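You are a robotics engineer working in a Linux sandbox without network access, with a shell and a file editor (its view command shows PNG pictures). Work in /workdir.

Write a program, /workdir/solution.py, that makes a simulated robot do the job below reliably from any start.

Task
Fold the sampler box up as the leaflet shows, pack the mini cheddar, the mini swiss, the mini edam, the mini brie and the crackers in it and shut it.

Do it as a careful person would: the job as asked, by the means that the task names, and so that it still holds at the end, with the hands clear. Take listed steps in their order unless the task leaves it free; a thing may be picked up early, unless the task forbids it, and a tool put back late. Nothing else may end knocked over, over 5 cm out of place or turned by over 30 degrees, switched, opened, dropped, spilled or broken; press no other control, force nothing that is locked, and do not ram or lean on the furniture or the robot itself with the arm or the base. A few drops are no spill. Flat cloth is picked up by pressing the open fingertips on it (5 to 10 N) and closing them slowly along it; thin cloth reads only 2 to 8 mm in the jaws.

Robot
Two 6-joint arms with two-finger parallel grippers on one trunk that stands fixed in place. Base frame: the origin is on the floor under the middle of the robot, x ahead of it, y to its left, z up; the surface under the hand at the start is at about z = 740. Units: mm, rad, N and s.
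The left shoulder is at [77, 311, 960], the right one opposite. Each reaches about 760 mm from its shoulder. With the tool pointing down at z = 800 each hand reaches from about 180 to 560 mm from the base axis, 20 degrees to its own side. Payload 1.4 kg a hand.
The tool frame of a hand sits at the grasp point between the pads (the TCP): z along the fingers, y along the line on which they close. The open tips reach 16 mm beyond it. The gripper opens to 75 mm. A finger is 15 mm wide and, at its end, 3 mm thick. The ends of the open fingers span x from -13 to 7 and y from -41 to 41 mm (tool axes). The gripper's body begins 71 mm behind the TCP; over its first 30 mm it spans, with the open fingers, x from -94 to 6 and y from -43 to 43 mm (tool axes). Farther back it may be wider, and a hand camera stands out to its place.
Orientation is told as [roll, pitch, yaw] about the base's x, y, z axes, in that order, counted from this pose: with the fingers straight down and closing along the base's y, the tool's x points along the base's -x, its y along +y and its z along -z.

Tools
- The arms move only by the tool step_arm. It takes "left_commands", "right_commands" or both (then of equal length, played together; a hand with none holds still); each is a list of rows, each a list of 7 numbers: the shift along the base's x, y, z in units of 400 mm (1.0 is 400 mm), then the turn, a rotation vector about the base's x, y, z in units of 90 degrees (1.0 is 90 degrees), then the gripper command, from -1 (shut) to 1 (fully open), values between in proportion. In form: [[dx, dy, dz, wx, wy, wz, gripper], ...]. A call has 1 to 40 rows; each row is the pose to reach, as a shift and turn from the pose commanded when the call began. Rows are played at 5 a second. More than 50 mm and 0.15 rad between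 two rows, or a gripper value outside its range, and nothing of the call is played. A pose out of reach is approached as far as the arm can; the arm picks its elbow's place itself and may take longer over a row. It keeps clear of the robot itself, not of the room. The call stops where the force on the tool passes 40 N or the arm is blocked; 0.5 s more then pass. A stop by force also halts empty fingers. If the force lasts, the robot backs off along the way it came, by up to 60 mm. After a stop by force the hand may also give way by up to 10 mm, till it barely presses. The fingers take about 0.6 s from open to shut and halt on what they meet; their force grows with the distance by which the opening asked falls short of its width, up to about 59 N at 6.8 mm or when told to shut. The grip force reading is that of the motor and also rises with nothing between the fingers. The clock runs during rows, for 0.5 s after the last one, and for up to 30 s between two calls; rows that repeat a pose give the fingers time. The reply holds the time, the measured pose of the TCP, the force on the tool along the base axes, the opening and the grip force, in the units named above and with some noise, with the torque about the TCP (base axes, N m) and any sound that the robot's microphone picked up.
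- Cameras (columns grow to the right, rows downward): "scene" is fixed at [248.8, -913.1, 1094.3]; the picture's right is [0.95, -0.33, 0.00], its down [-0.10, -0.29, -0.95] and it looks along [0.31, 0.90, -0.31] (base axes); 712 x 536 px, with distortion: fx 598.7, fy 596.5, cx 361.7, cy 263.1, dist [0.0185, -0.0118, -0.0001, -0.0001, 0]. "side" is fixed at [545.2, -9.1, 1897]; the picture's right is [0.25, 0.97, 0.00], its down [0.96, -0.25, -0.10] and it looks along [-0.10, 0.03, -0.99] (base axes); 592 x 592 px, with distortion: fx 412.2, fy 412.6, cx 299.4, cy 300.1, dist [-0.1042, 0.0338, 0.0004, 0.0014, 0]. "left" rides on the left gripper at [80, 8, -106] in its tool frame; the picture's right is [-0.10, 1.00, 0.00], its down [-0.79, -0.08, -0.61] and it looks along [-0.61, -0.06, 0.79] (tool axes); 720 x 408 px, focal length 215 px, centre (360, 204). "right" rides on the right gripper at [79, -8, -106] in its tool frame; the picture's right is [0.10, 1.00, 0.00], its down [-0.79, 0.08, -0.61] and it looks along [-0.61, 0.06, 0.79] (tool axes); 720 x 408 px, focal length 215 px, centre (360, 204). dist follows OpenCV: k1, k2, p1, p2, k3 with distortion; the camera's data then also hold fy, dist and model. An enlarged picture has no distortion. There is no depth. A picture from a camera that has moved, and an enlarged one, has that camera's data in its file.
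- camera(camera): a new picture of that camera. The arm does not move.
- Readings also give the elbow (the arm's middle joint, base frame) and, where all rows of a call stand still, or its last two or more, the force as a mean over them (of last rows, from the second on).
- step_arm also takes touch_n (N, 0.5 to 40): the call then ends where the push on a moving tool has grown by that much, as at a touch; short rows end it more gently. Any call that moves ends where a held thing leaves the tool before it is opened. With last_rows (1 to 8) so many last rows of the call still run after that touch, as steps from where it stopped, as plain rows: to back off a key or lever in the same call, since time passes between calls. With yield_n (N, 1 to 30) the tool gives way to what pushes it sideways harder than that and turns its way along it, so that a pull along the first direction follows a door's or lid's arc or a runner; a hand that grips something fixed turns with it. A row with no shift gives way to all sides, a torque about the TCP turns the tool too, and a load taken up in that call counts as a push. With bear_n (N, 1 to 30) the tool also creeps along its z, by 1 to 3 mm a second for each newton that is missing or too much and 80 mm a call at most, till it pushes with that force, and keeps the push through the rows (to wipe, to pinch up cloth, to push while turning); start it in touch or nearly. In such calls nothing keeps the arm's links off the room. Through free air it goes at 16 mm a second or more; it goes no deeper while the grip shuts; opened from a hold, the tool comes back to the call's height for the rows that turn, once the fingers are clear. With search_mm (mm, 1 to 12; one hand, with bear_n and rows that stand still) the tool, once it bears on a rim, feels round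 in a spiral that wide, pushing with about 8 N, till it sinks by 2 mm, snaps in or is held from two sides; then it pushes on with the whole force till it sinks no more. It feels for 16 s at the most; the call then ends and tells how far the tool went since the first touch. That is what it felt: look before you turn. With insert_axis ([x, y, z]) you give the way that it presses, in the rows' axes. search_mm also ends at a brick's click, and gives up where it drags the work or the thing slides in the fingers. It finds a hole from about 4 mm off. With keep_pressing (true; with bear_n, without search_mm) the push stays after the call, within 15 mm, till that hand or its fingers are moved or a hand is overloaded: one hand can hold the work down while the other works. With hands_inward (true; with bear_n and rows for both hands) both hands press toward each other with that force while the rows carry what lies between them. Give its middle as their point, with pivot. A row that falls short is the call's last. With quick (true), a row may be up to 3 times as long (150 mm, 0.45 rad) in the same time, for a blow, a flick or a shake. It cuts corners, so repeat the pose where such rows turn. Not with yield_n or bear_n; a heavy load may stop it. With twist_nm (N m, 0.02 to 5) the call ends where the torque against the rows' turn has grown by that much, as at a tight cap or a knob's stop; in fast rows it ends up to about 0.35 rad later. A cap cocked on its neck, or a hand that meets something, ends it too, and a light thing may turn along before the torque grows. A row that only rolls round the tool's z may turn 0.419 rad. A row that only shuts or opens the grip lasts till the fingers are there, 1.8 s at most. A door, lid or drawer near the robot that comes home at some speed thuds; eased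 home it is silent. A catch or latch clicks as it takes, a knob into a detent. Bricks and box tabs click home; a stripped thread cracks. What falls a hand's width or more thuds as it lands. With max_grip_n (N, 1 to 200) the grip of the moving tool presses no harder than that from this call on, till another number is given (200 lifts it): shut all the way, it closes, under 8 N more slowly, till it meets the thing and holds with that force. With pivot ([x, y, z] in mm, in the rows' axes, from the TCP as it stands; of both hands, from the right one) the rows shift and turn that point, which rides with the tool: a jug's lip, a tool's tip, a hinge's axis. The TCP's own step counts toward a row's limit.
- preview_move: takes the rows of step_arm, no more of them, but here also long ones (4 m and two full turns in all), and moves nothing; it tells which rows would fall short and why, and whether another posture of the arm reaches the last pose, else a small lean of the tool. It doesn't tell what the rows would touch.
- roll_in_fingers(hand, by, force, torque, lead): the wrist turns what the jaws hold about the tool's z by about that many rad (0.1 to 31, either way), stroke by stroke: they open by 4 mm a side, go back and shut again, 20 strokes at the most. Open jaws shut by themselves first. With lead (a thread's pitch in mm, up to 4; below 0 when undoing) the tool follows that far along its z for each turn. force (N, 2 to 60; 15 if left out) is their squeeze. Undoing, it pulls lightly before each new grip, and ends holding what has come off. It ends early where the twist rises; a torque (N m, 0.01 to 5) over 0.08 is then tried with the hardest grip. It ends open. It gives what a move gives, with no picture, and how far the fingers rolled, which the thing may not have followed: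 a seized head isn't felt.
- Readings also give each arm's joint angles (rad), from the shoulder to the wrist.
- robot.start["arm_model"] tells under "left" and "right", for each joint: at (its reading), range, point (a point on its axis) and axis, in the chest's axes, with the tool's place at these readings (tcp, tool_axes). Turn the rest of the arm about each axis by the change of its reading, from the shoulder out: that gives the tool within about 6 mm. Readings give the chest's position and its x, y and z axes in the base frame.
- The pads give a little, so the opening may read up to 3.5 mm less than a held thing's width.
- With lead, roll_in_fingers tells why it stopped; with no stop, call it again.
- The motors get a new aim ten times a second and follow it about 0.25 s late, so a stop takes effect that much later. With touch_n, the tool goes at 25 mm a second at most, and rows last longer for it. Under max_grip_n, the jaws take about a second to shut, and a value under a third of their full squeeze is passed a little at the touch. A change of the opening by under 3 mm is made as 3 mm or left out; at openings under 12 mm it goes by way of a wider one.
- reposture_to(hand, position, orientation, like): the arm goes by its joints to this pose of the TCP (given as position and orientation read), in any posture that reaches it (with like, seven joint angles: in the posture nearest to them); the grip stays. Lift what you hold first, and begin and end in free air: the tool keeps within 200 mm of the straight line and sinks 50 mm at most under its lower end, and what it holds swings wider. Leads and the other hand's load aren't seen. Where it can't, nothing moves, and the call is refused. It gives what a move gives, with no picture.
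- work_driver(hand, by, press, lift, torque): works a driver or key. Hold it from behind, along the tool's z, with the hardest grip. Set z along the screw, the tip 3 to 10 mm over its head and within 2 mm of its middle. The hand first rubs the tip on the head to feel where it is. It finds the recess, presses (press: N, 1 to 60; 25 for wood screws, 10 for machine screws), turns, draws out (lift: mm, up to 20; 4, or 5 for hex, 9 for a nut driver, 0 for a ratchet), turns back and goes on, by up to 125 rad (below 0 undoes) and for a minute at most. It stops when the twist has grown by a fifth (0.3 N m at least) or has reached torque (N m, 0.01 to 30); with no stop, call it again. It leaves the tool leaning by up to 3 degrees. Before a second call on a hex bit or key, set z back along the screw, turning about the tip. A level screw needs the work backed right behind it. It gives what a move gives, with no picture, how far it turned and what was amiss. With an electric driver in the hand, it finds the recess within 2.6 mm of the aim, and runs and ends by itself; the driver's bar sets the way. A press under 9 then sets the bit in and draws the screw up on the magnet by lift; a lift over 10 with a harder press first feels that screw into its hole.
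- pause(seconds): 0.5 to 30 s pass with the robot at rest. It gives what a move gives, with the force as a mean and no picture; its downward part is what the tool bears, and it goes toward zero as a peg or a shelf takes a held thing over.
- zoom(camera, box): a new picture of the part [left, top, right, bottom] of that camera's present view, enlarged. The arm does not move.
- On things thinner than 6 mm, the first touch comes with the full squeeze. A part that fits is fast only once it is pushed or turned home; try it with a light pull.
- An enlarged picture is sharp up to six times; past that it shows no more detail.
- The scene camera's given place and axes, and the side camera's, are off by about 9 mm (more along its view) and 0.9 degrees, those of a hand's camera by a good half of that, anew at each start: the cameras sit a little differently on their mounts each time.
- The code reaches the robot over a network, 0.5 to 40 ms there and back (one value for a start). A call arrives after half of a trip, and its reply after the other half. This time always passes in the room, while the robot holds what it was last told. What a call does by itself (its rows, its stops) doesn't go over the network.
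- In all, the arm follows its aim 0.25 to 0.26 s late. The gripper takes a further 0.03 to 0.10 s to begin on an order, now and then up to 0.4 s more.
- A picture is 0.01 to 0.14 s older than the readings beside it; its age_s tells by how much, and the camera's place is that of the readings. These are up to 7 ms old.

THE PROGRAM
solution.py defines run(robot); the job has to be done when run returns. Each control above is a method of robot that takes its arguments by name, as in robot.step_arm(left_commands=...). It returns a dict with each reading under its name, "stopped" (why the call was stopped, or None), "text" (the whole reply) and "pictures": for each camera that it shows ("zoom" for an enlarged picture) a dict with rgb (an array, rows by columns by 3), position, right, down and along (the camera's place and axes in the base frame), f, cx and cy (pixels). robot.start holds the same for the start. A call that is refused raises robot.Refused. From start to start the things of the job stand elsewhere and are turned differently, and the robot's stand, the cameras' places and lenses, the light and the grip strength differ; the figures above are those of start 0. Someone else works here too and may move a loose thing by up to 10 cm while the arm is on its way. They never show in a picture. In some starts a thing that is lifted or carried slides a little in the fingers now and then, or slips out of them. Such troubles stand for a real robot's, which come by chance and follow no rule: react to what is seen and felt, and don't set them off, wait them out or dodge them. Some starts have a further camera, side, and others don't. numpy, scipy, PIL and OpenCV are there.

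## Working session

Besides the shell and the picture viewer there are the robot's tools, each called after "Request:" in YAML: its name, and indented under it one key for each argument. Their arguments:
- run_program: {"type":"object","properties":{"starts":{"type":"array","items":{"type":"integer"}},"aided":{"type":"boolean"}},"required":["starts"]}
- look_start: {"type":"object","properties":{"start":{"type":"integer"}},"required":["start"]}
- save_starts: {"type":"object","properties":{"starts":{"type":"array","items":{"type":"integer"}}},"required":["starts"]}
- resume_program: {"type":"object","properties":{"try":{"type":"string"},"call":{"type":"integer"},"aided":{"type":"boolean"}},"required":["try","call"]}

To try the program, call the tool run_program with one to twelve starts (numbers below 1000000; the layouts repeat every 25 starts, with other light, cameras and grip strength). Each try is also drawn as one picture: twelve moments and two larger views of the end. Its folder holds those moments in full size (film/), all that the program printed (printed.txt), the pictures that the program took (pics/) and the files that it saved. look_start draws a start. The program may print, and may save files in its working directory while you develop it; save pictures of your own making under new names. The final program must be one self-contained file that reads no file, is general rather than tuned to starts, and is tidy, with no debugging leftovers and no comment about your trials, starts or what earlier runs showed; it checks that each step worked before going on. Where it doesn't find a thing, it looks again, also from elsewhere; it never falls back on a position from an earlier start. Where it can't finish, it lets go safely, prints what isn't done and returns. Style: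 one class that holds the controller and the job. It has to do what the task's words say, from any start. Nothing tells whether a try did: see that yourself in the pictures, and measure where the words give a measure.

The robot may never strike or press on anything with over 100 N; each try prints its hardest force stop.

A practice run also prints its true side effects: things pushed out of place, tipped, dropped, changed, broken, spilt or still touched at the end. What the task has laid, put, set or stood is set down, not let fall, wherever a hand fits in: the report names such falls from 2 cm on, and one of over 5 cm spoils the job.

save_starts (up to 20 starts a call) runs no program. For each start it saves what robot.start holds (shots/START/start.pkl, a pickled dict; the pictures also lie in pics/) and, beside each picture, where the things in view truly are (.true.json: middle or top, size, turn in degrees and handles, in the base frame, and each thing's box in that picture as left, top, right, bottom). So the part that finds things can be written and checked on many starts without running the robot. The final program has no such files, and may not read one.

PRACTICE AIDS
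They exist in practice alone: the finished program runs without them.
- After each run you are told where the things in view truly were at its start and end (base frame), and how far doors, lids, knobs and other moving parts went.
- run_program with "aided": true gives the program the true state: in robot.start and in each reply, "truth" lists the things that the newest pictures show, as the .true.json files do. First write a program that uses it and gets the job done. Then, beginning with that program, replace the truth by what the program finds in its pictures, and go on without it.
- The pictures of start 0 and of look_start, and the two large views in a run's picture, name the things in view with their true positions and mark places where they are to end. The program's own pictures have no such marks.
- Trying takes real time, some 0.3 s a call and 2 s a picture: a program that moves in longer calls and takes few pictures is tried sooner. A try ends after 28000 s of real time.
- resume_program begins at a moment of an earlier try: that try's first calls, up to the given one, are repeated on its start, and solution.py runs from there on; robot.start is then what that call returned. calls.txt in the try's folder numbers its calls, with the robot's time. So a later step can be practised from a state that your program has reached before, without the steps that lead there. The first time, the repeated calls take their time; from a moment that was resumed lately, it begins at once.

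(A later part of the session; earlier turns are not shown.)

```bash
cd /workdir; cat src/sight.py dev/lab.py
```

```text
from strokes import *


class Sight(Strokes):
    # ---- calibration

    def survey(self):
        """Find the blank, and from it the joints' offsets and the cameras' true places."""
        for _ in range(4):
            self.find_blank()
            before = self.sight_blank(self.fixed[-1])
            sightings = []
            for h in HANDS:
                for q in self.survey_postures(h):
                    with suppress(Setback):
                        self.travel(h, q, 75.0, 2)
                        sightings.append((h, self.joints(h) - self.arms[h].offset, self.sight_blank(h, close=False)))
                self.stand_by(h)
            after = self.sight_blank(self.fixed[-1])
            origin = frame_at(self.place)[1]
            if before and after and norm((origin - before.t) @ before.R - (origin - after.t) @ after.R) < 2.5:
                if self.calibrate_arms([sighting for sighting in sightings if sighting[2]]):
                    break
        else:
            raise Setback("the cameras could not be calibrated")
        for name in self.fixed:
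            fit = self.sight_blank(name)
            if fit:
                self.mounts[name] = (fit.R, fit.t)
        self.find_furniture()

    def find_blank(self):
        for h in HANDS:
            self.play({h: (self.commands_for(h, self.joint_line(h, self.joints(h), self.parked(h))), 75.0)}, 1)
        self.place, match = locate_blank([self.look(name) for name in self.fixed])
        if match < 0.5:
            self.place, match = locate_blank([self.look(name) for name in self.cameras])
        for name in self.cameras:
            self.gains[name] = self.gains.get(name, 1.0) * colour_gains(*self.look(name), self.place)
        self.find_furniture()

    def find_furniture(self):
        names = self.fixed if len(self.fixed) > 1 else self.cameras
        self.table, leaflet = locate_furniture([self.view(name) for name in names], self.place)
        self.furniture = [] if leaflet is None else [leaflet_block(leaflet)]

    def survey_postures(self, h, count=7, n=3000):
        """Varied postures from which the hand's camera sees much of the blank."""
        axes, origin = frame_at(self.place)
        side, draw = np.sign(self.arms[h].points[0][1]), partial(self.chance.uniform, size=(n, 1))
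        p = vec(draw(260, 500), side * draw(-40, 260), TABLE + draw(80, 170))
        R = turn(vec(draw(-0.5, 0.5), draw(-0.5, 0.5), 0)) @ turn(draw(-3, 3) * UP) @ DOWN
        q, room = inverse(self.arms[h], p, R)
        eye = p + R @ self.mounts[h][1]
        x, y, z = np.moveaxis((origin + FLAT_POINTS[::6] @ axes.T - eye[:, None]) @ (R @ self.mounts[h][0]), -1, 0)
        seen = ((abs(x) < 1.55 * z) & (y > -0.85 * z) & (y < np.where(abs(x) < 0.8 * z, -0.05, 0.85) * z)).mean(1)
        options = q[(room > 0.15) & (eye[:, 2] > TABLE + 130) & (seen > 0.45)]
        options = options[self.transit_room(h, options, 75.0) > 40]
        chosen = [options.mean(0)]
        for _ in range(count):
            chosen.append(options[norm((options[:, None] - np.array(chosen)) * [1.5, 1, 1, 1.3, 1.5, 0.6]).min(1).argmax()])
        return sorted(chosen[1:], key=lambda q: q[5])

    def sight_blank(self, name, close=True):
        """Where a camera must be for the flat blank to lie at its supposed place."""
        axes, origin = frame_at(self.place)
        picture, pose = self.look(name, origin + FLAT_POINTS @ axes.T if close else None, 30)
        seen, _ = locate_blank([(picture, pose)], near=self.place)
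        fit = fit_camera_to_blank(picture, pose, seen)
        if fit:
            spin = axes @ frame_at(seen)[0].T
            both = np.kron(np.eye(2), spin)
            return changed(fit, R=spin @ fit.R, t=spin @ (fit.t - frame_at(seen)[1]) + origin, information=both @ fit.information @ both.T)

    def calibrate_arms(self, sightings):
        """Fit the blank's place, the joints' offsets, the stands and the cameras' mounts; odd sightings are left out."""
        origin = frame_at(self.place)[1]
        scatter = np.diag([0.4 ** 2] * 3 + [rad(0.15) ** 2] * 3)
        scales = np.r_[40, 40, rad(4), np.tile(np.r_[rad([0.7, 1.3, 1.0, 2, 1.5, 2.5]), 3, 3, 3, rad([0.35] * 3), 7, 3, 3, rad([0.2, 0.4])], 2)]

        def unpack(x, h):
            own, foot = x[3 + 17 * HANDS.index(h):][:17], self.arms[h].points[0]
            lean = turn(vec(own[15], own[16] + STAND_LEAN, 0))
            return (changed(self.arms[h], offset=own[:6], stand=(lean, foot + own[12:15] - lean @ foot)),
                    (turn(own[9:12]) @ self.mounts[h][0], self.mounts[h][1] + own[6:9]))

        def misfit(scaled):
            x, out = scaled * scales, [scaled]
            spin, models = turn(UP * x[2]), {h: unpack(x, h) for h in HANDS}
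            for (h, q, fit), root in zip(sightings, roots):
                arm, (R, t) = models[h]
                p, tool = forward(arm, q + arm.offset)[:2]
                seen = spin @ (fit.t - origin) + origin + x[:3] * LEVEL
                out.append(root @ np.r_[p + tool @ t - seen, turn_of(tool @ R @ (spin @ fit.R).T)])
            return np.concatenate(out)

        while all(sum(sighting[0] == h for sighting in sightings) >= 4 for h in HANDS):
            roots = [np.linalg.cholesky(np.linalg.inv(scatter + 4 * np.linalg.inv(fit.information))).T for _, _, fit in sightings]
            result = least_squares(misfit, np.zeros(len(scales)), loss="soft_l1", f_scale=2.0)
            self.errors = errors = norm(result.fun[len(scales):].reshape(-1, 6))
            if errors.max() < 7:
                x = result.x * scales
                self.place = self.place + x[:3]
                for h in HANDS:
                    self.arms[h], self.mounts[h] = unpack(x, h)
                    self.stands[h] = self.arms[h].stand
                return True
            del sightings[errors.argmax()]
        return False

    # ---- watching

    def view(self, name, points=None):
        picture, pose = self.look(name, points)
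        return changed(study(picture, pose, norm(pose[1] - frame_at(self.place)[1])), loose=name in HANDS)

    def view_of_goods(self, name, weight=1.0):
        view, balls = self.view(name), [arm_balls(self.arms[h], self.joints(h)) for h in HANDS]
        hidden = hidden_by(view, [np.concatenate(part) for part in zip(*balls)], self.furniture)
        return changed(view, goods=item_evidence(view, self.frames(), hidden), weight=weight)

    def box_corners(self, margin=25.0):
        points = np.vstack([t + np.c_[PANELS[name].outline, np.zeros(len(PANELS[name].outline))] @ R.T for name, (R, t) in self.frames().items()])
        return np.vstack([points + margin * shift for shift in (AHEAD, -AHEAD, ACROSS, -ACROSS, UP)])

    def is_shut(self):
        return self.angles["back"] > 84 and self.angles["lid"] > 84

    def observe(self):
        """Stand by and see where the box and the goods are, and how far each crease is folded."""
        self.stand_by()
        self.find_box()
        if not self.is_shut():
            self.find_goods()

    def find_box(self):
        for _ in range(3):
            guess, views = self.place, [self.view(name, self.box_corners()) for name in self.cameras]
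            self.place, self.angles = meaning(track_box(views, state_of(guess, self.angles)))
            if norm(self.place - guess) < 20:
                break
        if self.latched():
            self.angles.update(dict.fromkeys(EARS[:2], 90.0))

    def outlooks(self):
        """More and more views of the table: first from where the cameras are, then from a hand that goes looking."""
        yield [self.view_of_goods(name) for name in self.fixed]
        yield [self.view_of_goods(h, 0.4) for h in HANDS]
        for h, bearing in product(HANDS, (-25, 50)):
            foot = self.arms[h].points[0]
            heading = bearing * np.sign(foot[1])
            point = foot * LEVEL + 370 * turn(UP * rad(heading))[:, 0] + (TABLE + 215) * UP
            self.travel(h, inverse(self.arms[h], point, hand_axes(ACROSS, pitch=20, skew=heading))[0], 75.0, 1)
            yield [self.view_of_goods(name, 0.7) for name in (h, *self.fixed)]

    def find_goods(self):
        """An item that is hidden stays where it was last seen."""
        views = []
        for more in self.outlooks():
            views += more
            found = locate_items(views, self.items, self.table)
            if all(score > 0.8 for _, score in found.values()):
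                break
        self.items = {name: place for name, (place, score) in found.items() if score > 0.5 or name in self.items and score > 0}
        self.stand_by()

    def confirm(self, h, tip, item=None):
        """See with a hand's own camera that its work is in place, and correct the arm's model by the little that it seems off."""
        if item:
            old = self.items[item]
            place, score = fit_item([self.view_of_goods(h)], item, old)
            turns, pivot = len(ITEMS[item].turns), frame_at(old)[1]
            shift, spin = (place - old) * LEVEL, UP * wrapped(turns * (place[2] - old[2])) / turns
            if score < 0.3 or norm(shift) > 14 or norm(spin) > rad(12):
                raise Moved(f"the {item} has moved")
        else:
            pivot, (shift, spin, match) = tip, fit_to_box(self.view(h), state_of(self.place, self.angles), tip, self.chance)
            if match < 0.15 or norm(shift) > 10:
                raise Moved("the box has moved")
        back, (R, t) = turn(-spin), self.arms[h].stand
        self.arms[h].stand = (back @ R, back @ (t - shift - pivot) + pivot)
import os,sys
os.environ.setdefault('OMP_NUM_THREADS','1'); os.environ.setdefault('OPENBLAS_NUM_THREADS','1')
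sys.path.insert(0,os.environ.get('SRC','/workdir/src'))
from job import *
import pickle,time,glob,traceback
cv2.setNumThreads(1)
np.set_printoptions(precision=1,suppress=True,linewidth=220)
TRUE={'front wall':'front','wall top':'top','inner wall':'inner','back wall':'back','lid':'lid','lid flap':'flap',
 'right side':'side+','left side':'side-','right front ear':'front ear+','left front ear':'front ear-','right back ear':'back ear+','left back ear':'back ear-','right lid wing':'wing+','left lid wing':'wing-'}
SH={n:n.replace('front ear','fe').replace('back ear','be').replace('side','s').replace('wing','w') for n in CREASES}
def fa(a): return ' '.join(f'{SH[n]}={v:.0f}' for n,v in a.items() if abs(v)>2.5)
def fp(p): return f'({p[0]:.0f},{p[1]:.0f},{np.degrees(p[2])%360:.0f})'
def fs(o): return f"{o.hand[0]}{o.margin:.1f} "+','.join(f"{k[:3]}={np.round(v).astype(int)}".replace(' ','_') for k,v in o.pick.items())
def brief(t): return re.sub(r'stopped in |the |hand is |force on the tool passed its limit at | hand|arm was |[;(] ?(the readings|the comm|hand on).*','',t)[:60]
class Lab(Job):
    aided=True; stop_after=None; rich=True
    def __init__(s,robot,state=None):
        s.clicked=False; s.seen=None; s.told={}; s.truth={}; s.calls=0; s.shots=[]; s.notes=[]; s.cpu=0
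        if state:
            s.__dict__.update(pickle.load(open(state,'rb'))); s.robot=robot
            if 'left_position' in robot.start: s.reply=robot.start
        else: super().__init__(robot)
    def log(s,*a):
        with open('log.txt','a') as f: print(*a,file=f)
    def call(s,name,**a):
        try: r=super().call(name,**a)
        finally: s.calls+=1
        for t in r.get('truth') or []: s.truth[t['name'].replace('sampler box ','')]=t
        for l in r['text'].split('\n'):
            if 'heard' in l: s.notes.append(f'[{s.calls} {l[:40]}]')
        if r.get('stopped'): s.notes.append(f"[{s.calls} STOP {brief(r['stopped'])}]")
        if name=='preview_move' and 'short' in r['text']: s.notes.append(f"[{s.calls} {r['text'][:170]}]")
        if name=='step_arm':
            with open('moves.pkl','ab') as f: pickle.dump(dict(n=s.calls,t=r['time_s'],place=s.place,**{h:dict(cmd=s.command[h].copy(),q=s.read_joints(h),F=np.array(r[h+'_contact_force']),T=np.array(r[h+'_torque']),pose=s.pose(h),grip=r[h+'_finger_force'],gap=s.gap(h),push=s.pushes[h].copy(),trim=s.trim[h].copy()) for h in HANDS}),f)
        return r
    def look(s,name,points=None,margin=12):
        pic,pose=super().look(name,points,margin)
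        s.shots.append(dict(n=s.calls,cam=name,zoom=points is not None,pose=pose,gains=s.gains.get(name,1.),meta={k:v for k,v in pic.items() if k!='rgb'})); return pic,pose
    def save(s):
        pickle.dump({k:v for k,v in s.__dict__.items() if k not in('robot','stop_after','rich','aided','around','watch','names','cams','chunk','span')},open(f'state{s.calls}.pkl','wb'))
    def mine(s,t):
        R,d,a=s.bias; return np.r_[R@np.array(t['centre'][:2])+d,rad(t['yaw'])+a]
    def true_state(s):
        T=s.truth; box=s.mine(T['sampler box']) if 'sampler box' in T else None
        return box,{TRUE[n]:t['now'] for n,t in T.items() if n in TRUE and 'now' in t},{n.split()[-1]:s.mine(t) for n,t in T.items() if n.split()[-1] in ITEMS and 'goal' not in n}
    def record(s,kind,**more):
        with open('obs.pkl','ab') as f: pickle.dump(dict(kind=kind,shots=s.shots,place=s.place,angles=dict(s.angles),items=dict(s.items),truth=s.true_state() if s.truth else None,raw=s.truth,
            balls=[arm_balls(s.arms[h],s.joints(h)) for h in HANDS],hands=[hand_balls(*s.pose(h),s.gap(h)) for h in HANDS],table=s.table,furniture=s.furniture,**more),f)
    def survey(s):
        super().survey(); s.log('survey t=%.0f'%s.reply['time_s'],fp(s.place),'errors',len(s.errors),s.errors.max().round(1),'table',s.table[0,0])
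        if s.truth:
            T=s.truth['sampler box']; a=wrapped(s.place[2]-rad(T['yaw'])); R=turn(UP*a)[:2,:2]; s.bias=(R,s.place[:2]-R@np.array(T['centre'][:2]),a)
    def find_box(s):
        s.shots=[]; s.truth={}; guess=(s.place,dict(s.angles)); super().find_box()
        s.record('observe',guess=guess); moved=s.place-guess[0]; moved[2]=np.degrees(wrapped(moved[2]))
        news={n:v for n,v in s.angles.items() if abs(v-s.told.get(n,0))>4}; s.told.update(news); wrong=[]
        if s.truth:
            box,a,_=s.true_state(); mine={**s.angles,'inner':s.angles['inner']+s.angles['top']}
            if 'inner' in a: a['inner']=a['inner']+a['top'] if 'top' in a else mine['inner']
            wrong=[f'TRUE {SH[n]}={v:.0f}' for n,v in a.items() if n!='top' and abs(v-mine[n])>6]
            if box is not None and norm(box[:2]-s.place[:2])>3: wrong.append('TRUE '+fp(box))
        s.log('   ->',*([fp(s.place),'off',moved] if np.abs(moved).max()>2.5 else []),*[f'{SH[n]}={v:.0f}' for n,v in news.items()],*wrong,*s.notes); s.notes=[]
    def find_goods(s):
        s.shots=[]; s.truth={}; old=dict(s.items); super().find_goods(); out=[]
        s.record('goods',old=old)
        if len(s.shots)>2: out.append(f'{len(s.shots)} views')
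        out+=[f'{n} lost' for n in ITEMS if n not in s.items]+[f'{n} off {norm(p[:2]-old[n][:2]):.0f}' for n,p in s.items.items() if n in old and norm(p[:2]-old[n][:2])>7]
        if s.truth:
            for n,p in s.true_state()[2].items():
                k=len(ITEMS[n].turns); e=s.items.get(n,p)-p; e[2]=np.degrees(wrapped(k*e[2])/k)
                if norm(e[:2])>6 or abs(e[2])>9: out.append(f'WRONG {n} {e}')
            out+=[f"{n} tilt {t['tilt']}" for n,t in s.truth.items() if t.get('tilt',0)>2.5 and n not in TRUE]
        if out: s.log('     goods:',*out)
    def confirm(s,h,tip,item=None):
        s.shots=[]; s.truth={}; p0,R0=s.pose(h); q=s.joints(h)
        try: super().confirm(h,tip,item)
        finally:
            p,R=s.pose(h); d=p+R@R0.T@(tip-p0)-tip; s.record('confirm',item=item,h=h,tip=tip,q=q,stand=s.stands[h],d=d,spin=turn_of(R@R0.T))
            if norm(d)>3.5: s.notes.append(f'[fix {h[0]} {d.round()}]'.replace('.',''))
    def approach(s,stroke):
        try: super().approach(stroke)
        finally:
            m=norm(s.miss(stroke.hand,stroke.keys[1]))
            if m>3: s.notes.append(f'[settle {m:.0f}]')
    def way_to(s,h,goal,gap):
        w=super().way_to(h,goal,gap)
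        if s.tightest<-6: s.notes.append(f'[{s.calls} tight {h[0]} {s.tightest:.0f}]')
        return w
    def attempt(s,label,plan,action,*a,**k):
        s.log(f'@{s.mark} t={s.reply["time_s"]:.0f} {label} {plan.score:.1f}',' | '.join(fs(o) for o in plan.strokes))
        super().attempt(label,plan,action,*a,**k)
    def retreat(s):
        s.log('   SETBACK',s.calls,brief(str(sys.exc_info()[1])),'/'.join(f.name for f in traceback.extract_tb(sys.exc_info()[2]) if f.name not in('loop','work','advance','attempt')),*s.notes); s.notes=[]
        p,R=s.pose(s.working); pts=p+110*np.vstack([np.eye(3),-np.eye(3)])*[1,1,.6]
        if not isinstance(sys.exc_info()[1],Moved) and p[2]<TABLE+200: cv2.imwrite(f'sb{s.calls}.jpg',np.vstack([np.hstack([cv2.resize(s.look(n,None if n in HANDS else pts)[0]['rgb'],(600,400)) for n in row]) for row in (s.fixed,HANDS)]).clip(0,255).astype(np.uint8)[...,::-1])
        super().retreat()
    def work(s):
        s.mark=s.calls; s.save()
        if s.stop_after and s.stop_after(s): return False
        return super().work()
    def go(s):
        try:
            if s.place is None: s.survey()
            s.loop()
        except Exception as e: s.log('END',traceback.format_exc()[-700:] if not isinstance(e,(Stuck,Setback)) else repr(e))
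        s.log('end t=%.0f calls=%d cpu=%.0f'%(s.reply['time_s'],s.calls,time.process_time()))
def resume(robot,cls=Lab):
    st=robot.start; S=os.getcwd().split('_')[-1]
    if 'arm_model' in st and st.get('time_s',1)<.01: return cls(robot)
    for f in sorted(glob.glob(f'/workdir/runs/*_{S}/state*.pkl'),key=os.path.getmtime)[::-1]:
        d=pickle.load(open(f,'rb')); r=d['reply']
        if 'mounts' in d and 'fixed' in d and isinstance(d['fixed'],list) and -.1<st['time_s']-r['time_s']<1.5 and ('left_position' not in st or np.abs(np.r_[r['left_position'],r['right_position']]-np.r_[st['left_position'],st['right_position']]).max()<1.5):
            return cls(robot,f)
    raise SystemExit('no state')
def offline(path,cls=Lab):
    class R: pass
    r=R(); r.start={}; return cls(r,path)
def records(path):
    out=[]
    with open(path,'rb') as f:
        while True:
            try: out.append(pickle.load(f))
            except EOFError: return out
class Watch(Lab):
    """Pictures and truth after each follow() of the named methods."""
    watch=(); chunk=2; cams=('scene',); around=None; names=None
    def peek(s,tag,k=None,h=None):
        s.truth={}
        c=s.around(s) if s.around else s.spot('base',0,0); pts=c+s.span*np.vstack([np.eye(3),-np.eye(3)])*[1,1,.5]
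        for name in s.cams: pic,_=s.look(name,pts); cv2.imwrite(f'w{s.calls:04d}_{name}.png',pic['rgb'][...,::-1])
        s.look('side',pts)
        box,a,_=s.true_state(); A=frame_at(s.place)[0]; m=s.miss(h,k)@A if k else ''
        d='' if box is None else np.r_[((box-s.place)*LEVEL)@A[:,:2],np.degrees(wrapped(box[2]-s.place[2]))]
        s.log('    ',s.calls,tag,fa({n:v for n,v in a.items() if s.names is None or n in s.names}),'box',d,'miss',m,'F',np.array(s.reply[h+'_contact_force'])@A,'gap %.1f/%.0f'%(s.gap(h),s.reply[h+'_finger_force']),*s.notes); s.notes=[]
    span=130
    def follow(s,strokes,hold=0,*a,**o):
        names=[f.name for f in traceback.extract_stack()]
        if names[-2] not in s.watch: return super().follow(strokes,hold,*a,**o)
        n=max(map(len,strokes.values()))
        for i in range(0,n,s.chunk):
            part={h:k[i:i+s.chunk] or k[-1:] for h,k in strokes.items()}; h=next(iter(part))
            try: super().follow(part,hold*(i+s.chunk>=n),*a,**o)
            finally: s.peek('want '+fa({n:float(np.squeeze(v)) for n,v in part[h][-1].angles.items()})+' |',part[h][-1],h)
```

```bash
cd /workdir; cat src/geometry.py
```

```text
import re
from contextlib import suppress
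from copy import copy
from functools import partial
from itertools import combinations, islice, product
from types import SimpleNamespace

import cv2
import numpy as np
from scipy.optimize import least_squares
from scipy.spatial.transform import Rotation

HANDS = ("left", "right")
OTHER = {"left": "right", "right": "left"}
TABLE = 740.0
AHEAD, ACROSS, UP = np.eye(3)
LEVEL = np.array([1.0, 1.0, 0.0])
rad = np.radians


class Setback(Exception):
    """A step did not go as planned."""


class Moved(Setback):
    """The work is not where it was last seen."""


class Stuck(Exception):
    """The job cannot be finished."""


# ------------------------------------------------------------------ vectors
# Where a batch is worked on at once, a number becomes a column (n, 1) and a vector an array (n, 3).


def vec(*parts):
    return np.concatenate(np.broadcast_arrays(*map(np.atleast_1d, parts)), -1).astype(float)


def dot(a, b):
    return np.sum(a * b, -1, keepdims=True)


def norm(v):
    return np.linalg.norm(v, axis=-1)


def unit(v):
    return v / np.maximum(norm(v), 1e-12)[..., None]


def sin(degrees):
    return np.sin(rad(degrees))


def cos(degrees):
    return np.cos(rad(degrees))


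def wrapped(angle):
    return (angle + np.pi) % (2 * np.pi) - np.pi


def ramp(value, low, high):
    return np.clip((value - low) / (high - low), 0, 1)


def turn(v):
    return Rotation.from_rotvec(np.reshape(v, (-1, 3))).as_matrix().reshape(*np.shape(v), 3)


def turn_of(R):
    return Rotation.from_matrix(R).as_rotvec()


def running_turns(R):
    """Rotation vectors of a smooth sequence of rotations, without a jump at half a turn."""
    turns = turn_of(R)
    for i in range(1, len(turns)):
        if norm(turns[i] - turns[i - 1]) > np.pi:
            turns[i] -= 2 * np.pi * unit(turns[i])
    return turns


def apply(R, v):
    return (R @ np.asarray(v, float)[..., None])[..., 0]


def nearest_rotation(M):
    u, _, vt = np.linalg.svd(M)
    return u @ vt


def angle_about(axis, a, b):
    return np.arctan2(dot(axis, np.cross(a, b)), dot(a, b) - dot(a, axis) * dot(b, axis))


def changed(thing, **fields):
    return SimpleNamespace(**{**vars(thing), **fields})


# ------------------------------------------------------------------ the box and the goods
# A place is (x, y, yaw) on the table. In the box's own frame, x runs across it and y toward the lid.

CARD = 3.0
ITEM_HEIGHT = 22.0
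LEAFLET = SimpleNamespace(width=427.0, length=275.0, slope=53.0)


def mirrored(outline, sx, sy=1):
    points = [(sx * x, sy * y) for x, y in outline]
    return points if sx * sy > 0 else points[::-1]


def symmetric(half):
    return half + mirrored(half, -1)


def blank_panels():
    """The panels of the flat blank, each with its parent, a point and the axis of its crease, and its outline."""
    side = [(96.5, -98.2), (149.8, -98.2), (149.8, 98.2), (96.5, 98.2)]
    ear = [(99.7, 98.2), (147.7, 98.2), (147.7, 138.6), (137.5, 158.2), (99.7, 158.2)]
    wing = [(91.8, 161.2), (100.5, 162.8), (109.5, 168.3), (118.8, 178.5), (127.5, 191.5),
            (136.8, 210), (136.8, 322.5), (91.8, 341.2)]
    inner = [(35.3, -212.6), (39, -215.7), (68, -215.7), (71.7, -212.6), (90.5, -212.6), (93.7, -161.3)]
    panels = {
        "base": (None, (0, 0), (0, 0), symmetric([(96.5, -101.6), (96.5, 101.5)])),
        "front": ("base", (0, -101.6), (-1, 0), symmetric([(98, -154.7), (98, -101.6)])),
        "top": ("front", (0, -154.7), (-1, 0), symmetric([(93.7, -161.3), (94, -154.7)])),
        "inner": ("top", (0, -161.3), (-1, 0), symmetric(inner)),
        "back": ("base", (0, 101.5), (1, 0), symmetric([(96.5, 101.5), (96.5, 154.4)])),
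        "lid": ("back", (0, 154.4), (1, 0), symmetric([(92.5, 154.4), (92.5, 347.5)])),
        "flap": ("lid", (0, 347.5), (1, 0), symmetric([(87.3, 347.5), (75.2, 392)])),
    }
    for s, tag in ((1, "+"), (-1, "-")):
        panels["side" + tag] = ("base", (96.5 * s, 0), (0, -s), mirrored(side, s))
        panels["front ear" + tag] = ("side" + tag, (0, -98.2), (-1, 0), mirrored(ear, s, -1))
        panels["back ear" + tag] = ("side" + tag, (0, 98.2), (1, 0), mirrored(ear, s))
        panels["wing" + tag] = ("lid", (91.8 * s, 0), (0, -s), mirrored(wing, s))
    return {name: SimpleNamespace(parent=parent, point=vec(*point, 0), axis=vec(*axis, 0), out=np.cross(UP, vec(*axis, 0)),
                                  outline=np.array(outline, np.float32))
            for name, (parent, point, axis, outline) in panels.items()}


def cuboid(length, width):
    return SimpleNamespace(outline=np.array(symmetric([(length / 2, -width / 2), (length / 2, width / 2)])),
                           grip=0.0, width=width, turns=(0, 180))


def wedge(width):
    half = [(-37, -6.5), (29, -width / 2), (37, -13.5)]
    return SimpleNamespace(outline=np.array(half + mirrored(half, 1, -1)), grip=8.0, width=0.85 * width, turns=(0,))


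PANELS = blank_panels()
CREASES = list(PANELS)[1:]
SIDES, WINGS = ("side+", "side-"), ("wing+", "wing-")
EARS = ("front ear+", "front ear-", "back ear+", "back ear-")
ROLLED = ("front", "top", "inner")
ITEMS = {"crackers": cuboid(75, 42), "edam": wedge(46), "swiss": wedge(46), "brie": wedge(48), "cheddar": cuboid(66, 40)}


def frame_at(place):
    place = np.asarray(place, float)
    return turn(UP * place[..., 2:3]), place * LEVEL + TABLE * UP


def panel_frames(place, angles):
    """Axes and origin of each panel's mid-plane for crease angles in degrees."""
    axes, origin = frame_at(place)
    frames = {"base": (axes, origin + UP * CARD / 2)}
    for name in CREASES:
        panel = PANELS[name]
        R, t = frames[panel.parent]
        axes = R @ turn(panel.axis * rad(angles[name]))
        frames[name] = (axes, t + (R - axes) @ panel.point)
    return frames


def subtree(name):
    return [name] + [n for child in CREASES if PANELS[child].parent == name for n in subtree(child)]


def rest_angle(folded):
    """The angle to which a crease springs back."""
    return max(0.0, 0.59 * (folded - 10))


# A block is a cuboid: (axes, middle, half sizes).


def panel_block(name, frame):
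    low, high = PANELS[name].outline.min(0), PANELS[name].outline.max(0)
    return frame[0], frame[1] + frame[0] @ np.r_[(low + high) / 2, 0], np.r_[(high - low) / 2, CARD / 2]


def item_blocks(name, place, margin=1.0):
    (axes, origin), outline = frame_at(place), ITEMS[name].outline
    cuts = np.linspace(outline[:, 0].min(), outline[:, 0].max(), 2 if len(outline) == 4 else 6)
    edge = np.array(sorted(map(tuple, outline[outline[:, 1] > 0])))
    return [(axes, origin + axes[:, 0] * (a + b) / 2 + UP * ITEM_HEIGHT / 2,
             np.r_[(b - a) / 2, np.interp([a, (a + b) / 2, b], *edge.T).max(), ITEM_HEIGHT / 2] + margin)
            for a, b in zip(cuts, cuts[1:])]


def leaflet_block(place):
    axes, foot = frame_at(place)
    axes = axes @ turn(-ACROSS * rad(LEAFLET.slope))
    return axes, foot + axes @ [LEAFLET.length / 2, 0, -28], vec(LEAFLET.length / 2, LEAFLET.width / 2, 28) + 4


def block_room(block, centres, radii=0.0):
    """Free room between each ball and a block."""
    axes, middle, half = block
    x, y, z = np.moveaxis(np.abs((centres - middle[..., None, :]) @ axes) - half, -1, 0)
    outside = np.sqrt(np.maximum(x, 0) ** 2 + np.maximum(y, 0) ** 2 + np.maximum(z, 0) ** 2)
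    return outside + np.minimum(np.maximum(np.maximum(x, y), z), 0) - radii


# ------------------------------------------------------------------ the arms

DOWN = np.diag([-1.0, 1.0, -1.0])
JOINTS = [0, 1, 3, 4, 5, 6]
TIP = 15.0

# The joints' servos: gain (N m / rad), dead band of friction and its growth with load, flex and play.
GAIN = np.array([80.0, 80.0, 80.0, 10.0, 10.0, 10.0])
BAND = rad([0.38, 0.52, 0.95, 0.78, 0.72, 0.80])
BAND_PER_NM = rad([0.0, 0.10, 0.0, 0.4, 0.6, 0.0])
FLEX_PER_NM = rad([0.06, 0.05, 0.07, 0.6, 0.5, 0.5])
PLAY = rad([0.18, 0.07, 0.03, 0.08, 0.12, 0.11])
HURRY = np.array([0, 0, 0, 0.6, 0.6, 0.6])
STAND_LEAN = rad(-0.8)


def arm_from(model, chest):
    points, axes = np.array(model["point"])[JOINTS] + chest, unit(np.array(model["axis"])[JOINTS])
    return SimpleNamespace(at=np.array(model["at"])[JOINTS], range=np.array(model["range"])[JOINTS], points=points, axes=axes,
                           tcp=np.array(model["tcp"]) + chest, tool=nearest_rotation(np.array(model["tool_axes"]).T),
                           wrist=points[4] + axes[4] * ((points[5] - points[4]) @ axes[4]),
                           offset=np.zeros(6), stand=(np.eye(3), np.zeros(3)))


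def forward(arm, q):
    """Tool place and axes, joint points and joint axes for joint angles of shape (..., 6)."""
    steps = turn((q - arm.at)[..., None] * arm.axes)
    R, t = np.broadcast_to(arm.stand[0], q.shape[:-1] + (3, 3)), arm.stand[1]
    points, axes = [], []
    for i in range(6):
        points.append(R @ arm.points[i] + t)
        axes.append(R @ arm.axes[i])
        R = R @ steps[..., i, :, :]
        t = points[-1] - R @ arm.points[i]
    return R @ arm.tcp + t, R @ arm.tool, np.stack(points, -2), np.stack(axes, -2)


def inverse(arm, p, R):
    """Elbow-up joint angles for poses of the tool, and how far (rad) each stays inside the arm's limits."""
    p, R = (p - arm.stand[1]) @ arm.stand[0], arm.stand[0].T @ R
    normal, foot = arm.axes[1], arm.points[0]
    radial = np.cross(normal, UP)
    wrist = p + R @ (arm.tool.T @ (arm.wrist - arm.tcp))
    swing = angle_about(UP, radial, wrist - foot)
    back = turn(-swing * UP)
    wrist, rest = apply(back, wrist - foot) + foot, back @ R @ arm.tool.T
    tilt_axis = unit(np.cross(normal, rest @ arm.axes[5])) * np.sign(np.cross(normal, arm.axes[5]) @ arm.axes[4])
    pitch = angle_about(normal, arm.axes[4], tilt_axis)
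    rest = turn(-pitch * normal) @ rest
    tilt = angle_about(arm.axes[4], arm.axes[5], rest @ arm.axes[5])
    rest = turn(-tilt * arm.axes[4]) @ rest
    roll = angle_about(arm.axes[5], arm.tool[:, 0], rest @ arm.tool[:, 0])

    def flat(v):
        return dot(v, radial) - 1j * dot(v, UP)

    upper, fore = flat(arm.points[2] - arm.points[1]), flat(arm.points[3] - arm.points[2])
    goal = flat(wrist - arm.points[1]) - flat(arm.wrist - arm.points[3]) * np.exp(1j * pitch)
    cosine = (abs(goal) ** 2 - abs(upper) ** 2 - abs(fore) ** 2) / (2 * abs(upper) * abs(fore))
    bend = np.arccos(np.clip(cosine, -1, 1))
    elbow = bend - np.angle(fore / upper)
    shoulder = np.angle(goal / (upper + fore * np.exp(1j * elbow)))
    middle = arm.range.mean(1)
    q = middle + wrapped(arm.at + vec(swing * arm.axes[0][2], shoulder, elbow, pitch - shoulder - elbow, tilt, roll) - middle)
    return q, np.minimum(joint_room(arm, q), np.where(cosine < 1, bend - 0.2, 0.8 - cosine)[..., 0])


def joint_room(arm, q):
    return np.minimum(q - arm.range[:, 0], arm.range[:, 1] - q).min(-1)


def gravity_torque(arm, q):
    p, R, points, axes = forward(arm, q)
    masses = ((1, (points[..., 1, :] + points[..., 2, :]) / 2, 1.47), (2, (points[..., 2, :] + points[..., 3, :]) / 2, 0.98),
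              (3, (points[..., 3, :] + points[..., 4, :]) / 2, 0.47), (4, points[..., 5, :], 0.40),
              (5, p + R @ vec(-35, 0, -90), 0.70))
    lever = np.cross(UP, axes)
    return sum(-9.81e-3 * kg * np.sum(lever * (centre[..., None, :] - points), -1) * (np.arange(6) <= link)
               for link, centre, kg in masses)


def push_offsets(arm, q, pushes):
    """How far the joint commands must lead for the tool to give a force (N) and a torque about the TCP (N mm)."""
    p, _, points, axes = forward(arm, q)
    torques = np.cross(p[..., None, :] - points, pushes[..., None, :3]) + pushes[..., None, 3:]
    return np.sum(axes * torques, -1) / 1000 * (1 / GAIN + FLEX_PER_NM)


def finger_balls(side):
    """Balls (x, y, z, radius, side) in the tool's frame that fill a shut finger."""
    balls = []
    for z in (14, 8, 1, -8, -19, -32, -52):
        r, heel = 1.5 + 0.15 * (15 - z), np.interp(z, [-44, -35, -20, 0, 16], [-95, -62, -40, -20, -7])
        balls += [(x, side * r, z, r, side) for x in np.linspace(heel + r, 7 - r, int((7 - heel) / max(2 * r, 8)) + 1)]
    return balls


HAND_BALLS = np.array(finger_balls(1) + finger_balls(-1) + [(x, y, -78, 22, 0) for x in (-75, -45, -15) for y in (-22, 22)]
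                      + [(-45, 0, z, 32, 0) for z in (-110, -145, -180)]
                      + [(15, 0, -122, 12, 0), (45, 0, -122, 12, 0), (87, 0, -117, 22, 0)])
IS_TIP = HAND_BALLS[:, 2] > 0
GUARD_BALLS = np.array([(-45, 0, -166, 35), (-45, 0, -125, 35), (80, 0, -110, 18)]
                       + [(x, y, -80, 30) for x in (-70, -18) for y in (-20, 20)]
                       + [(-5, y, z, 22) for y in (-20, 20) for z in (0, -40)], float)
CHEST = (np.eye(3), vec(-13, 0, 847.5), vec(187, 430, 47.5))


def hand_balls(p, R, gap):
    """Centres (..., n, 3) and radii of balls that fill the hand."""
    local = HAND_BALLS[:, :3] + (gap * HAND_BALLS[:, 4] / 2)[..., None] * ACROSS
    return p[..., None, :] + local @ np.swapaxes(R, -1, -2), HAND_BALLS[:, 3]


def arm_balls(arm, q):
    """Balls that cover the arm and half the room that it keeps from the other one."""
    p, R, points, axes = forward(arm, q)
    normal, wrist = axes[..., 1, :], points[..., 4, :]
    shoulder, elbow, fore = (points[..., i, :] - normal * dot(points[..., i, :] - wrist, normal) for i in (1, 2, 3))
    crook = elbow + 30 * np.cross(unit(fore - elbow), normal)
    links = ([(shoulder + u * (elbow - shoulder), 56) for u in (0.5, 0.7, 0.85)] + [(elbow, 68), (fore, 54), (wrist, 48)]
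             + [(crook + u * (fore - crook), 45) for u in np.arange(0.15, 0.95, 0.15)] + [((fore + wrist) / 2, 48)])
    hand = p[..., None, :] + GUARD_BALLS[:, :3] @ np.swapaxes(R, -1, -2)
    return np.concatenate([np.stack([c for c, _ in links], -2), hand], -2), np.r_[[r for _, r in links], GUARD_BALLS[:, 3]]


def apart(first, second):
    """Free room between two sets of balls."""
    (a, a_radii), (b, b_radii) = first, second
    squares = dot(a, a) + np.swapaxes(dot(b, b), -1, -2) - 2 * a @ np.swapaxes(b, -1, -2)
    return (np.sqrt(np.maximum(squares, 0)) - (a_radii[:, None] + b_radii)).min((-1, -2))


def chest_room(balls):
    return block_room(CHEST, *balls)[..., 3:].min(-1)


# ------------------------------------------------------------------ strokes
# A stroke is a list of keys. A key's angles are those that the box's creases have when the hand is there.


def key(tip, R, gap, push=0.0, step=6.0, touch=(0, 0), angles=None, couple=0.0, opening=None):
    """A pose on a stroke: the spot touch (tool x, finger -1, 0 or 1) of the fingertips is at tip and pushes."""
    offset, push = vec(touch[0], touch[1] * gap / 2, TIP), push * np.ones(3)
    wrench = np.concatenate(np.broadcast_arrays(push, np.cross(apply(R, offset), push) + couple), -1)
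    return SimpleNamespace(tip=tip, R=R, offset=offset, push=wrench, gap=gap, opening=gap if opening is None else opening,
                           step=step, angles=angles or {})


def key_row(k, i):
    """One key, or several, out of a batch."""
    def row(value):
        return value if np.ndim(value) < 2 else value[i, 0] if np.ndim(i) == 0 and value.shape[1] == 1 else value[i]

    fields = {name: row(value) for name, value in vars(k).items() if name not in ("R", "angles")}
    return SimpleNamespace(**fields, R=k.R[i] if k.R.ndim > 2 else k.R, angles={name: row(a) for name, a in k.angles.items()})


def raised(k, height, shift=0.0, step=18.0):
    return changed(k, tip=k.tip + height * UP + shift, step=step)


def pushing(k, share):
    return changed(k, push=share * k.push)


def hand_axes(closing, lean=0.0, pitch=0.0, flip=1, skew=0.0):
    """Tool axes with the finger flip on the side closing, the hand leaning to that side and pitched to its camera."""
    closing = apply(turn(UP * rad(skew)), unit(closing * LEVEL))
    along = np.cross(UP, closing)
    upright = np.stack(np.broadcast_arrays(flip * along, flip * closing, -UP), -1)
    return turn(along * rad(lean)) @ upright @ turn(-ACROSS * rad(pitch))


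def low_corner(pitch):
    """The tool x of the fingertips' lowest spot."""
    return np.interp(pitch, [-4, 4], [-5, 5.5])


def spread(values, weight=0.0, best=0.0):
    """Choices with their costs."""
    return {v: weight * abs(v - best) for v in values}


def merit(margin):
    return 4 * np.minimum(margin, 1) + 0.5 * np.clip(margin - 1, 0, 1.5)


def plan_of(strokes=(), margin=-np.inf, cost=0.0):
    """Strokes that go together; a margin of 1 is enough."""
    return SimpleNamespace(strokes=strokes, margin=margin, score=merit(margin) - cost)


def best_plan(plans):
    return max(plans, key=lambda plan: plan.score, default=plan_of())


def best_alone(strokes):
    return best_plan(plan_of([s], s.margin, s.cost) for s in strokes)


def step(label, home, plan, action):
    """A step of the job: home is where the box best lies for it, and plan gives the strokes for action."""
    return SimpleNamespace(label=label, home=home, plan=plan, action=action)
```

```bash
cd /workdir/dev; cat mv.py; python mv.py 092_start16 left 240 352; echo; python mv.py 092_start0 left 300 341
```

```text
import sys; sys.path.insert(0,'/workdir/dev')
from lab import *
run,h,a,b=sys.argv[1],sys.argv[2],int(sys.argv[3]),int(sys.argv[4])
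d=sorted(glob.glob(f'/workdir/runs/{run}*'),key=len)[0]
c=offline(sorted(glob.glob(d+'/state*.pkl'),key=os.path.getmtime)[-1])
for m in records(d+'/moves.pkl'):
    if a<=m['n']<=b:
        A,o=frame_at(m['place']); x=m[h]; arm=c.arms[h]; q=x['q']+arm.offset+FLEX_PER_NM*gravity_torque(arm,x['q'])
        p,R=x['pose'] if 'pose' in x else forward(arm,q)[:2]; tips=[(p+R@[0,s*x['gap']/2,15]-o)@A for s in (1,-1)]
        i=lambda v:','.join('%.0f'%u for u in v); print(m['n'],*map(i,tips),'z',i(100*R[:,2]@A),'F',i(x['F']@A),'push',i(x['push'][:3]@A),'trim',i(10*np.degrees(x['trim'])),'gap %.0f'%x['gap'])
242 -152,-26,42 -78,-35,44 z 6,23,-97 F 4,-1,0 push 0,0,0 trim 0,0,0,0,0,0 gap 75
245 -157,-76,35 -82,-76,39 z 5,26,-97 F 0,-0,1 push 0,0,0 trim -3,-0,-8,2,-1,0 gap 75
247 -163,-76,6 -88,-75,9 z 4,26,-96 F -0,0,0 push 0,0,0 trim -2,5,-13,1,-1,0 gap 75
249 -162,-74,10 -87,-74,13 z 4,26,-96 F -2,1,-0 push 0,0,0 trim -2,2,-9,0,-1,0 gap 75
251 -157,-73,5 -83,-73,9 z 5,26,-96 F -3,1,-1 push 0,0,0 trim -2,-1,-4,-1,-1,0 gap 75
253 -159,-77,5 -84,-77,9 z 5,25,-97 F -3,1,-1 push 0,0,0 trim -1,-3,-4,-1,-1,0 gap 75
255 -159,-75,7 -84,-75,11 z 5,26,-96 F -3,1,-1 push 0,0,0 trim -1,-5,-4,-1,-1,0 gap 75
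257 -161,-75,3 -86,-75,6 z 4,26,-96 F -0,-1,1 push 0,0,0 trim -0,-6,-4,-1,-1,0 gap 75
259 -159,-77,-6 -85,-77,-3 z 5,24,-97 F 4,-0,28 push 0,0,-27 trim -0,-6,-4,-1,-1,0 gap 75
261 -148,-71,4 -87,-71,6 z 3,27,-96 F -3,-0,24 push 0,0,-27 trim -0,-6,-4,-1,-1,0 gap 62
263 -124,-74,16 -86,-74,5 z -27,26,-93 F 1,1,18 push 0,0,-23 trim -0,-6,-4,-1,-1,0 gap 39
265 -169,-74,20 -95,-74,11 z -13,26,-96 F 3,-0,3 push 0,0,-4 trim -0,-6,-4,-1,-1,0 gap 75
267 -163,-76,-2 -88,-76,2 z 5,26,-96 F 1,-1,28 push 0,0,-27 trim -0,-6,-4,-1,-1,0 gap 75
269 -150,-71,6 -90,-71,7 z 2,27,-96 F -1,-0,22 push 0,0,-27 trim -0,-6,-4,-1,-1,0 gap 60
271 -101,-75,21 -78,-76,5 z -53,27,-81 F -5,2,12 push 0,0,-23 trim -0,-6,-4,-1,-1,0 gap 28
273 -172,-74,32 -99,-74,15 z -22,27,-94 F 3,-1,3 push 0,0,-4 trim -0,-6,-4,-1,-1,0 gap 75
275 -161,-79,-3 -87,-79,2 z 6,25,-97 F 2,0,29 push 0,0,-27 trim -0,-6,-4,-1,-1,0 gap 75
277 -149,-72,4 -89,-72,6 z 3,27,-96 F -3,0,22 push 0,0,-27 trim -0,-6,-4,-1,-1,0 gap 60
279 -101,-77,21 -78,-77,5 z -53,28,-80 F -4,2,12 push 0,0,-23 trim -0,-6,-4,-1,-1,0 gap 28
281 -173,-76,32 -101,-75,15 z -23,27,-94 F 2,-1,2 push 0,0,-4 trim -0,-6,-4,-1,-1,0 gap 74
283 -164,-79,-1 -90,-79,3 z 5,27,-96 F 1,-0,29 push 0,0,-27 trim -0,-6,-4,-1,-1,0 gap 74
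285 -151,-73,5 -91,-73,7 z 2,27,-96 F -2,0,24 push 0,0,-27 trim -0,-6,-4,-1,-1,0 gap 60
287 -95,-78,15 -79,-78,5 z -51,28,-81 F -4,2,10 push 0,0,-23 trim -0,-6,-4,-1,-1,0 gap 18
289 -173,-76,32 -100,-75,15 z -23,27,-94 F 2,-2,2 push 0,0,-4 trim -0,-6,-4,-1,-1,0 gap 75
291 -160,-72,99 -87,-72,81 z -22,27,-94 F -0,-0,-0 push 0,0,0 trim -0,-6,-4,-1,-1,0 gap 75
293 125,-390,262 140,-318,276 z -51,26,-82 F -1,-0,0 push 0,0,0 trim 0,0,0,0,0,0 gap 75
301 -90,-41,43 -164,-52,41 z 3,-5,-100 F 4,-1,0 push 0,0,0 trim 0,0,0,0,0,0 gap 75
304 -81,-82,35 -155,-81,31 z 5,0,-100 F 1,-0,1 push 0,0,0 trim -2,1,-7,0,-1,1 gap 75
306 -88,-81,8 -163,-82,5 z 4,0,-100 F 0,0,1 push 0,0,0 trim -2,3,-13,2,-3,1 gap 75
308 -84,-80,9 -159,-80,6 z 5,-0,-100 F -3,2,-1 push 0,0,0 trim -2,1,-10,2,-2,-1 gap 75
310 -86,-80,10 -161,-79,7 z 4,0,-100 F 0,-0,-1 push 0,0,0 trim -2,-0,-13,2,-3,-2 gap 75
312 -83,-81,9 -158,-82,5 z 5,-0,-100 F -5,1,-1 push 0,0,0 trim -2,-1,-11,4,-3,2 gap 75
314 -87,-79,12 -162,-79,9 z 4,0,-100 F 4,-1,1 push 0,0,0 trim -2,0,-15,6,-3,0 gap 75
316 -87,-80,4 -161,-79,1 z 4,0,-100 F 1,0,1 push 0,0,0 trim -2,1,-11,5,-3,-2 gap 75
318 -85,-82,-1 -160,-82,-4 z 4,-1,-100 F -3,1,23 push 0,0,-27 trim -2,1,-11,5,-3,-2 gap 75
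320 -87,-77,5 -148,-77,2 z 4,0,-100 F -1,0,24 push 0,0,-27 trim -2,1,-11,5,-3,-2 gap 61
322 -82,-78,4 -139,-78,20 z -28,2,-96 F -2,0,20 push 0,0,-23 trim -2,1,-11,5,-3,-2 gap 60
324 -95,-80,11 -169,-80,20 z -12,2,-99 F 3,-1,3 push 0,0,-4 trim -2,1,-11,5,-3,-2 gap 75
326 -88,-84,0 -162,-84,-4 z 6,-0,-100 F 3,-1,28 push 0,0,-27 trim -2,1,-11,5,-3,-2 gap 75
328 -89,-77,5 -148,-77,3 z 3,1,-100 F -1,0,24 push 0,0,-27 trim -2,1,-11,5,-3,-2 gap 59
330 -81,-81,5 -114,-81,27 z -55,1,-83 F -3,2,16 push 0,0,-23 trim -2,1,-11,5,-3,-2 gap 40
332 -104,-80,15 -177,-80,32 z -23,1,-97 F 1,-1,4 push 0,0,-4 trim -2,1,-11,5,-3,-2 gap 74
334 -92,-87,0 -166,-87,-4 z 6,-0,-100 F 0,-0,28 push 0,0,-27 trim -2,1,-11,5,-3,-2 gap 74
336 -94,-79,6 -149,-80,4 z 2,1,-100 F -0,0,24 push 0,0,-27 trim -2,1,-11,5,-3,-2 gap 55
338 -87,-86,5 -103,-86,16 z -55,-1,-83 F -5,3,14 push 0,0,-23 trim -2,1,-11,5,-3,-2 gap 19
340 -106,-83,15 -179,-84,33 z -24,1,-97 F 2,0,4 push 0,0,-4 trim -2,1,-11,5,-3,-2 gap 74
342 -93,-89,-0 -168,-89,-4 z 5,-2,-100 F -0,-1,28 push 0,0,-27 trim -2,1,-11,5,-3,-2 gap 74
344 -95,-82,5 -146,-83,4 z 3,0,-100 F -1,-2,23 push 0,0,-27 trim -2,1,-11,5,-3,-2 gap 51
346 -85,-86,6 -125,-86,35 z -59,-1,-81 F -5,2,16 push 0,0,-23 trim -2,1,-11,5,-3,-2 gap 49
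348 -107,-83,15 -180,-84,32 z -24,1,-97 F 3,-2,5 push 0,0,-4 trim -2,1,-11,5,-3,-2 gap 75
350 -89,-77,78 -162,-77,95 z -22,2,-97 F 0,-0,-0 push 0,0,0 trim -2,1,-11,5,-3,-2 gap 75
352 107,-396,269 139,-328,271 z -52,28,-81 F -2,-1,2 push 0,0,0 trim 0,0,0,0,0,0 gap 75

306 -152,-25,42 -78,-34,44 z 5,23,-97 F 4,-2,-1 push 0,0,0 trim 0,0,0,0,0,0 gap 75
309 -158,-76,36 -83,-75,39 z 5,25,-97 F 1,1,1 push 0,0,0 trim -3,0,-8,3,0,-0 gap 75
311 -163,-75,7 -88,-75,10 z 3,26,-96 F -1,0,2 push 0,0,0 trim -3,1,-6,-2,0,0 gap 75
313 -160,-72,9 -85,-73,12 z 4,26,-96 F 0,-0,1 push 0,0,0 trim -2,1,-4,-1,0,-4 gap 75
315 -159,-76,9 -85,-76,12 z 5,26,-97 F 1,-1,1 push 0,0,0 trim -1,1,-3,0,1,-1 gap 75
317 -160,-76,8 -85,-75,12 z 4,26,-96 F -1,0,0 push 0,0,0 trim 0,1,-2,-3,1,2 gap 75
319 -160,-73,9 -86,-73,12 z 4,26,-96 F -1,-0,0 push 0,0,0 trim 2,1,-2,-6,1,-0 gap 75
321 -162,-75,1 -87,-76,4 z 4,26,-96 F 1,-1,5 push 0,0,0 trim 1,1,-1,-5,1,-3 gap 75
323 -158,-75,-5 -84,-76,-1 z 5,24,-97 F 8,-1,29 push 0,0,-27 trim 1,1,-1,-5,1,-3 gap 74
325 -151,-71,6 -88,-72,8 z 3,27,-96 F -1,-1,26 push 0,0,-27 trim 1,1,-1,-5,1,-3 gap 62
327 -141,-73,24 -83,-73,6 z -28,26,-92 F -1,1,21 push 0,0,-23 trim 1,1,-1,-5,1,-3 gap 61
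329 -170,-73,22 -96,-73,12 z -13,27,-95 F 2,-0,5 push 0,0,-4 trim 1,1,-1,-5,1,-3 gap 75
331 -162,-77,-5 -87,-77,-0 z 5,26,-96 F 4,-1,30 push 0,0,-27 trim 1,1,-1,-5,1,-3 gap 75
333 -149,-70,6 -89,-71,8 z 3,27,-96 F -3,-1,26 push 0,0,-27 trim 1,1,-1,-5,1,-3 gap 60
335 -122,-77,37 -83,-77,8 z -57,27,-78 F -5,0,15 push 0,0,-23 trim 1,1,-1,-5,1,-3 gap 49
337 -178,-73,34 -106,-73,16 z -24,27,-93 F 2,-1,4 push 0,0,-4 trim 1,1,-1,-5,1,-3 gap 74
339 -161,-71,94 -88,-71,76 z -22,27,-94 F -1,-1,-1 push 0,0,0 trim 1,1,-1,-5,1,-3 gap 75
341 125,-392,263 141,-320,277 z -51,27,-82 F -1,-0,1 push 0,0,0 trim 0,0,0,0,0,0 gap 75
```

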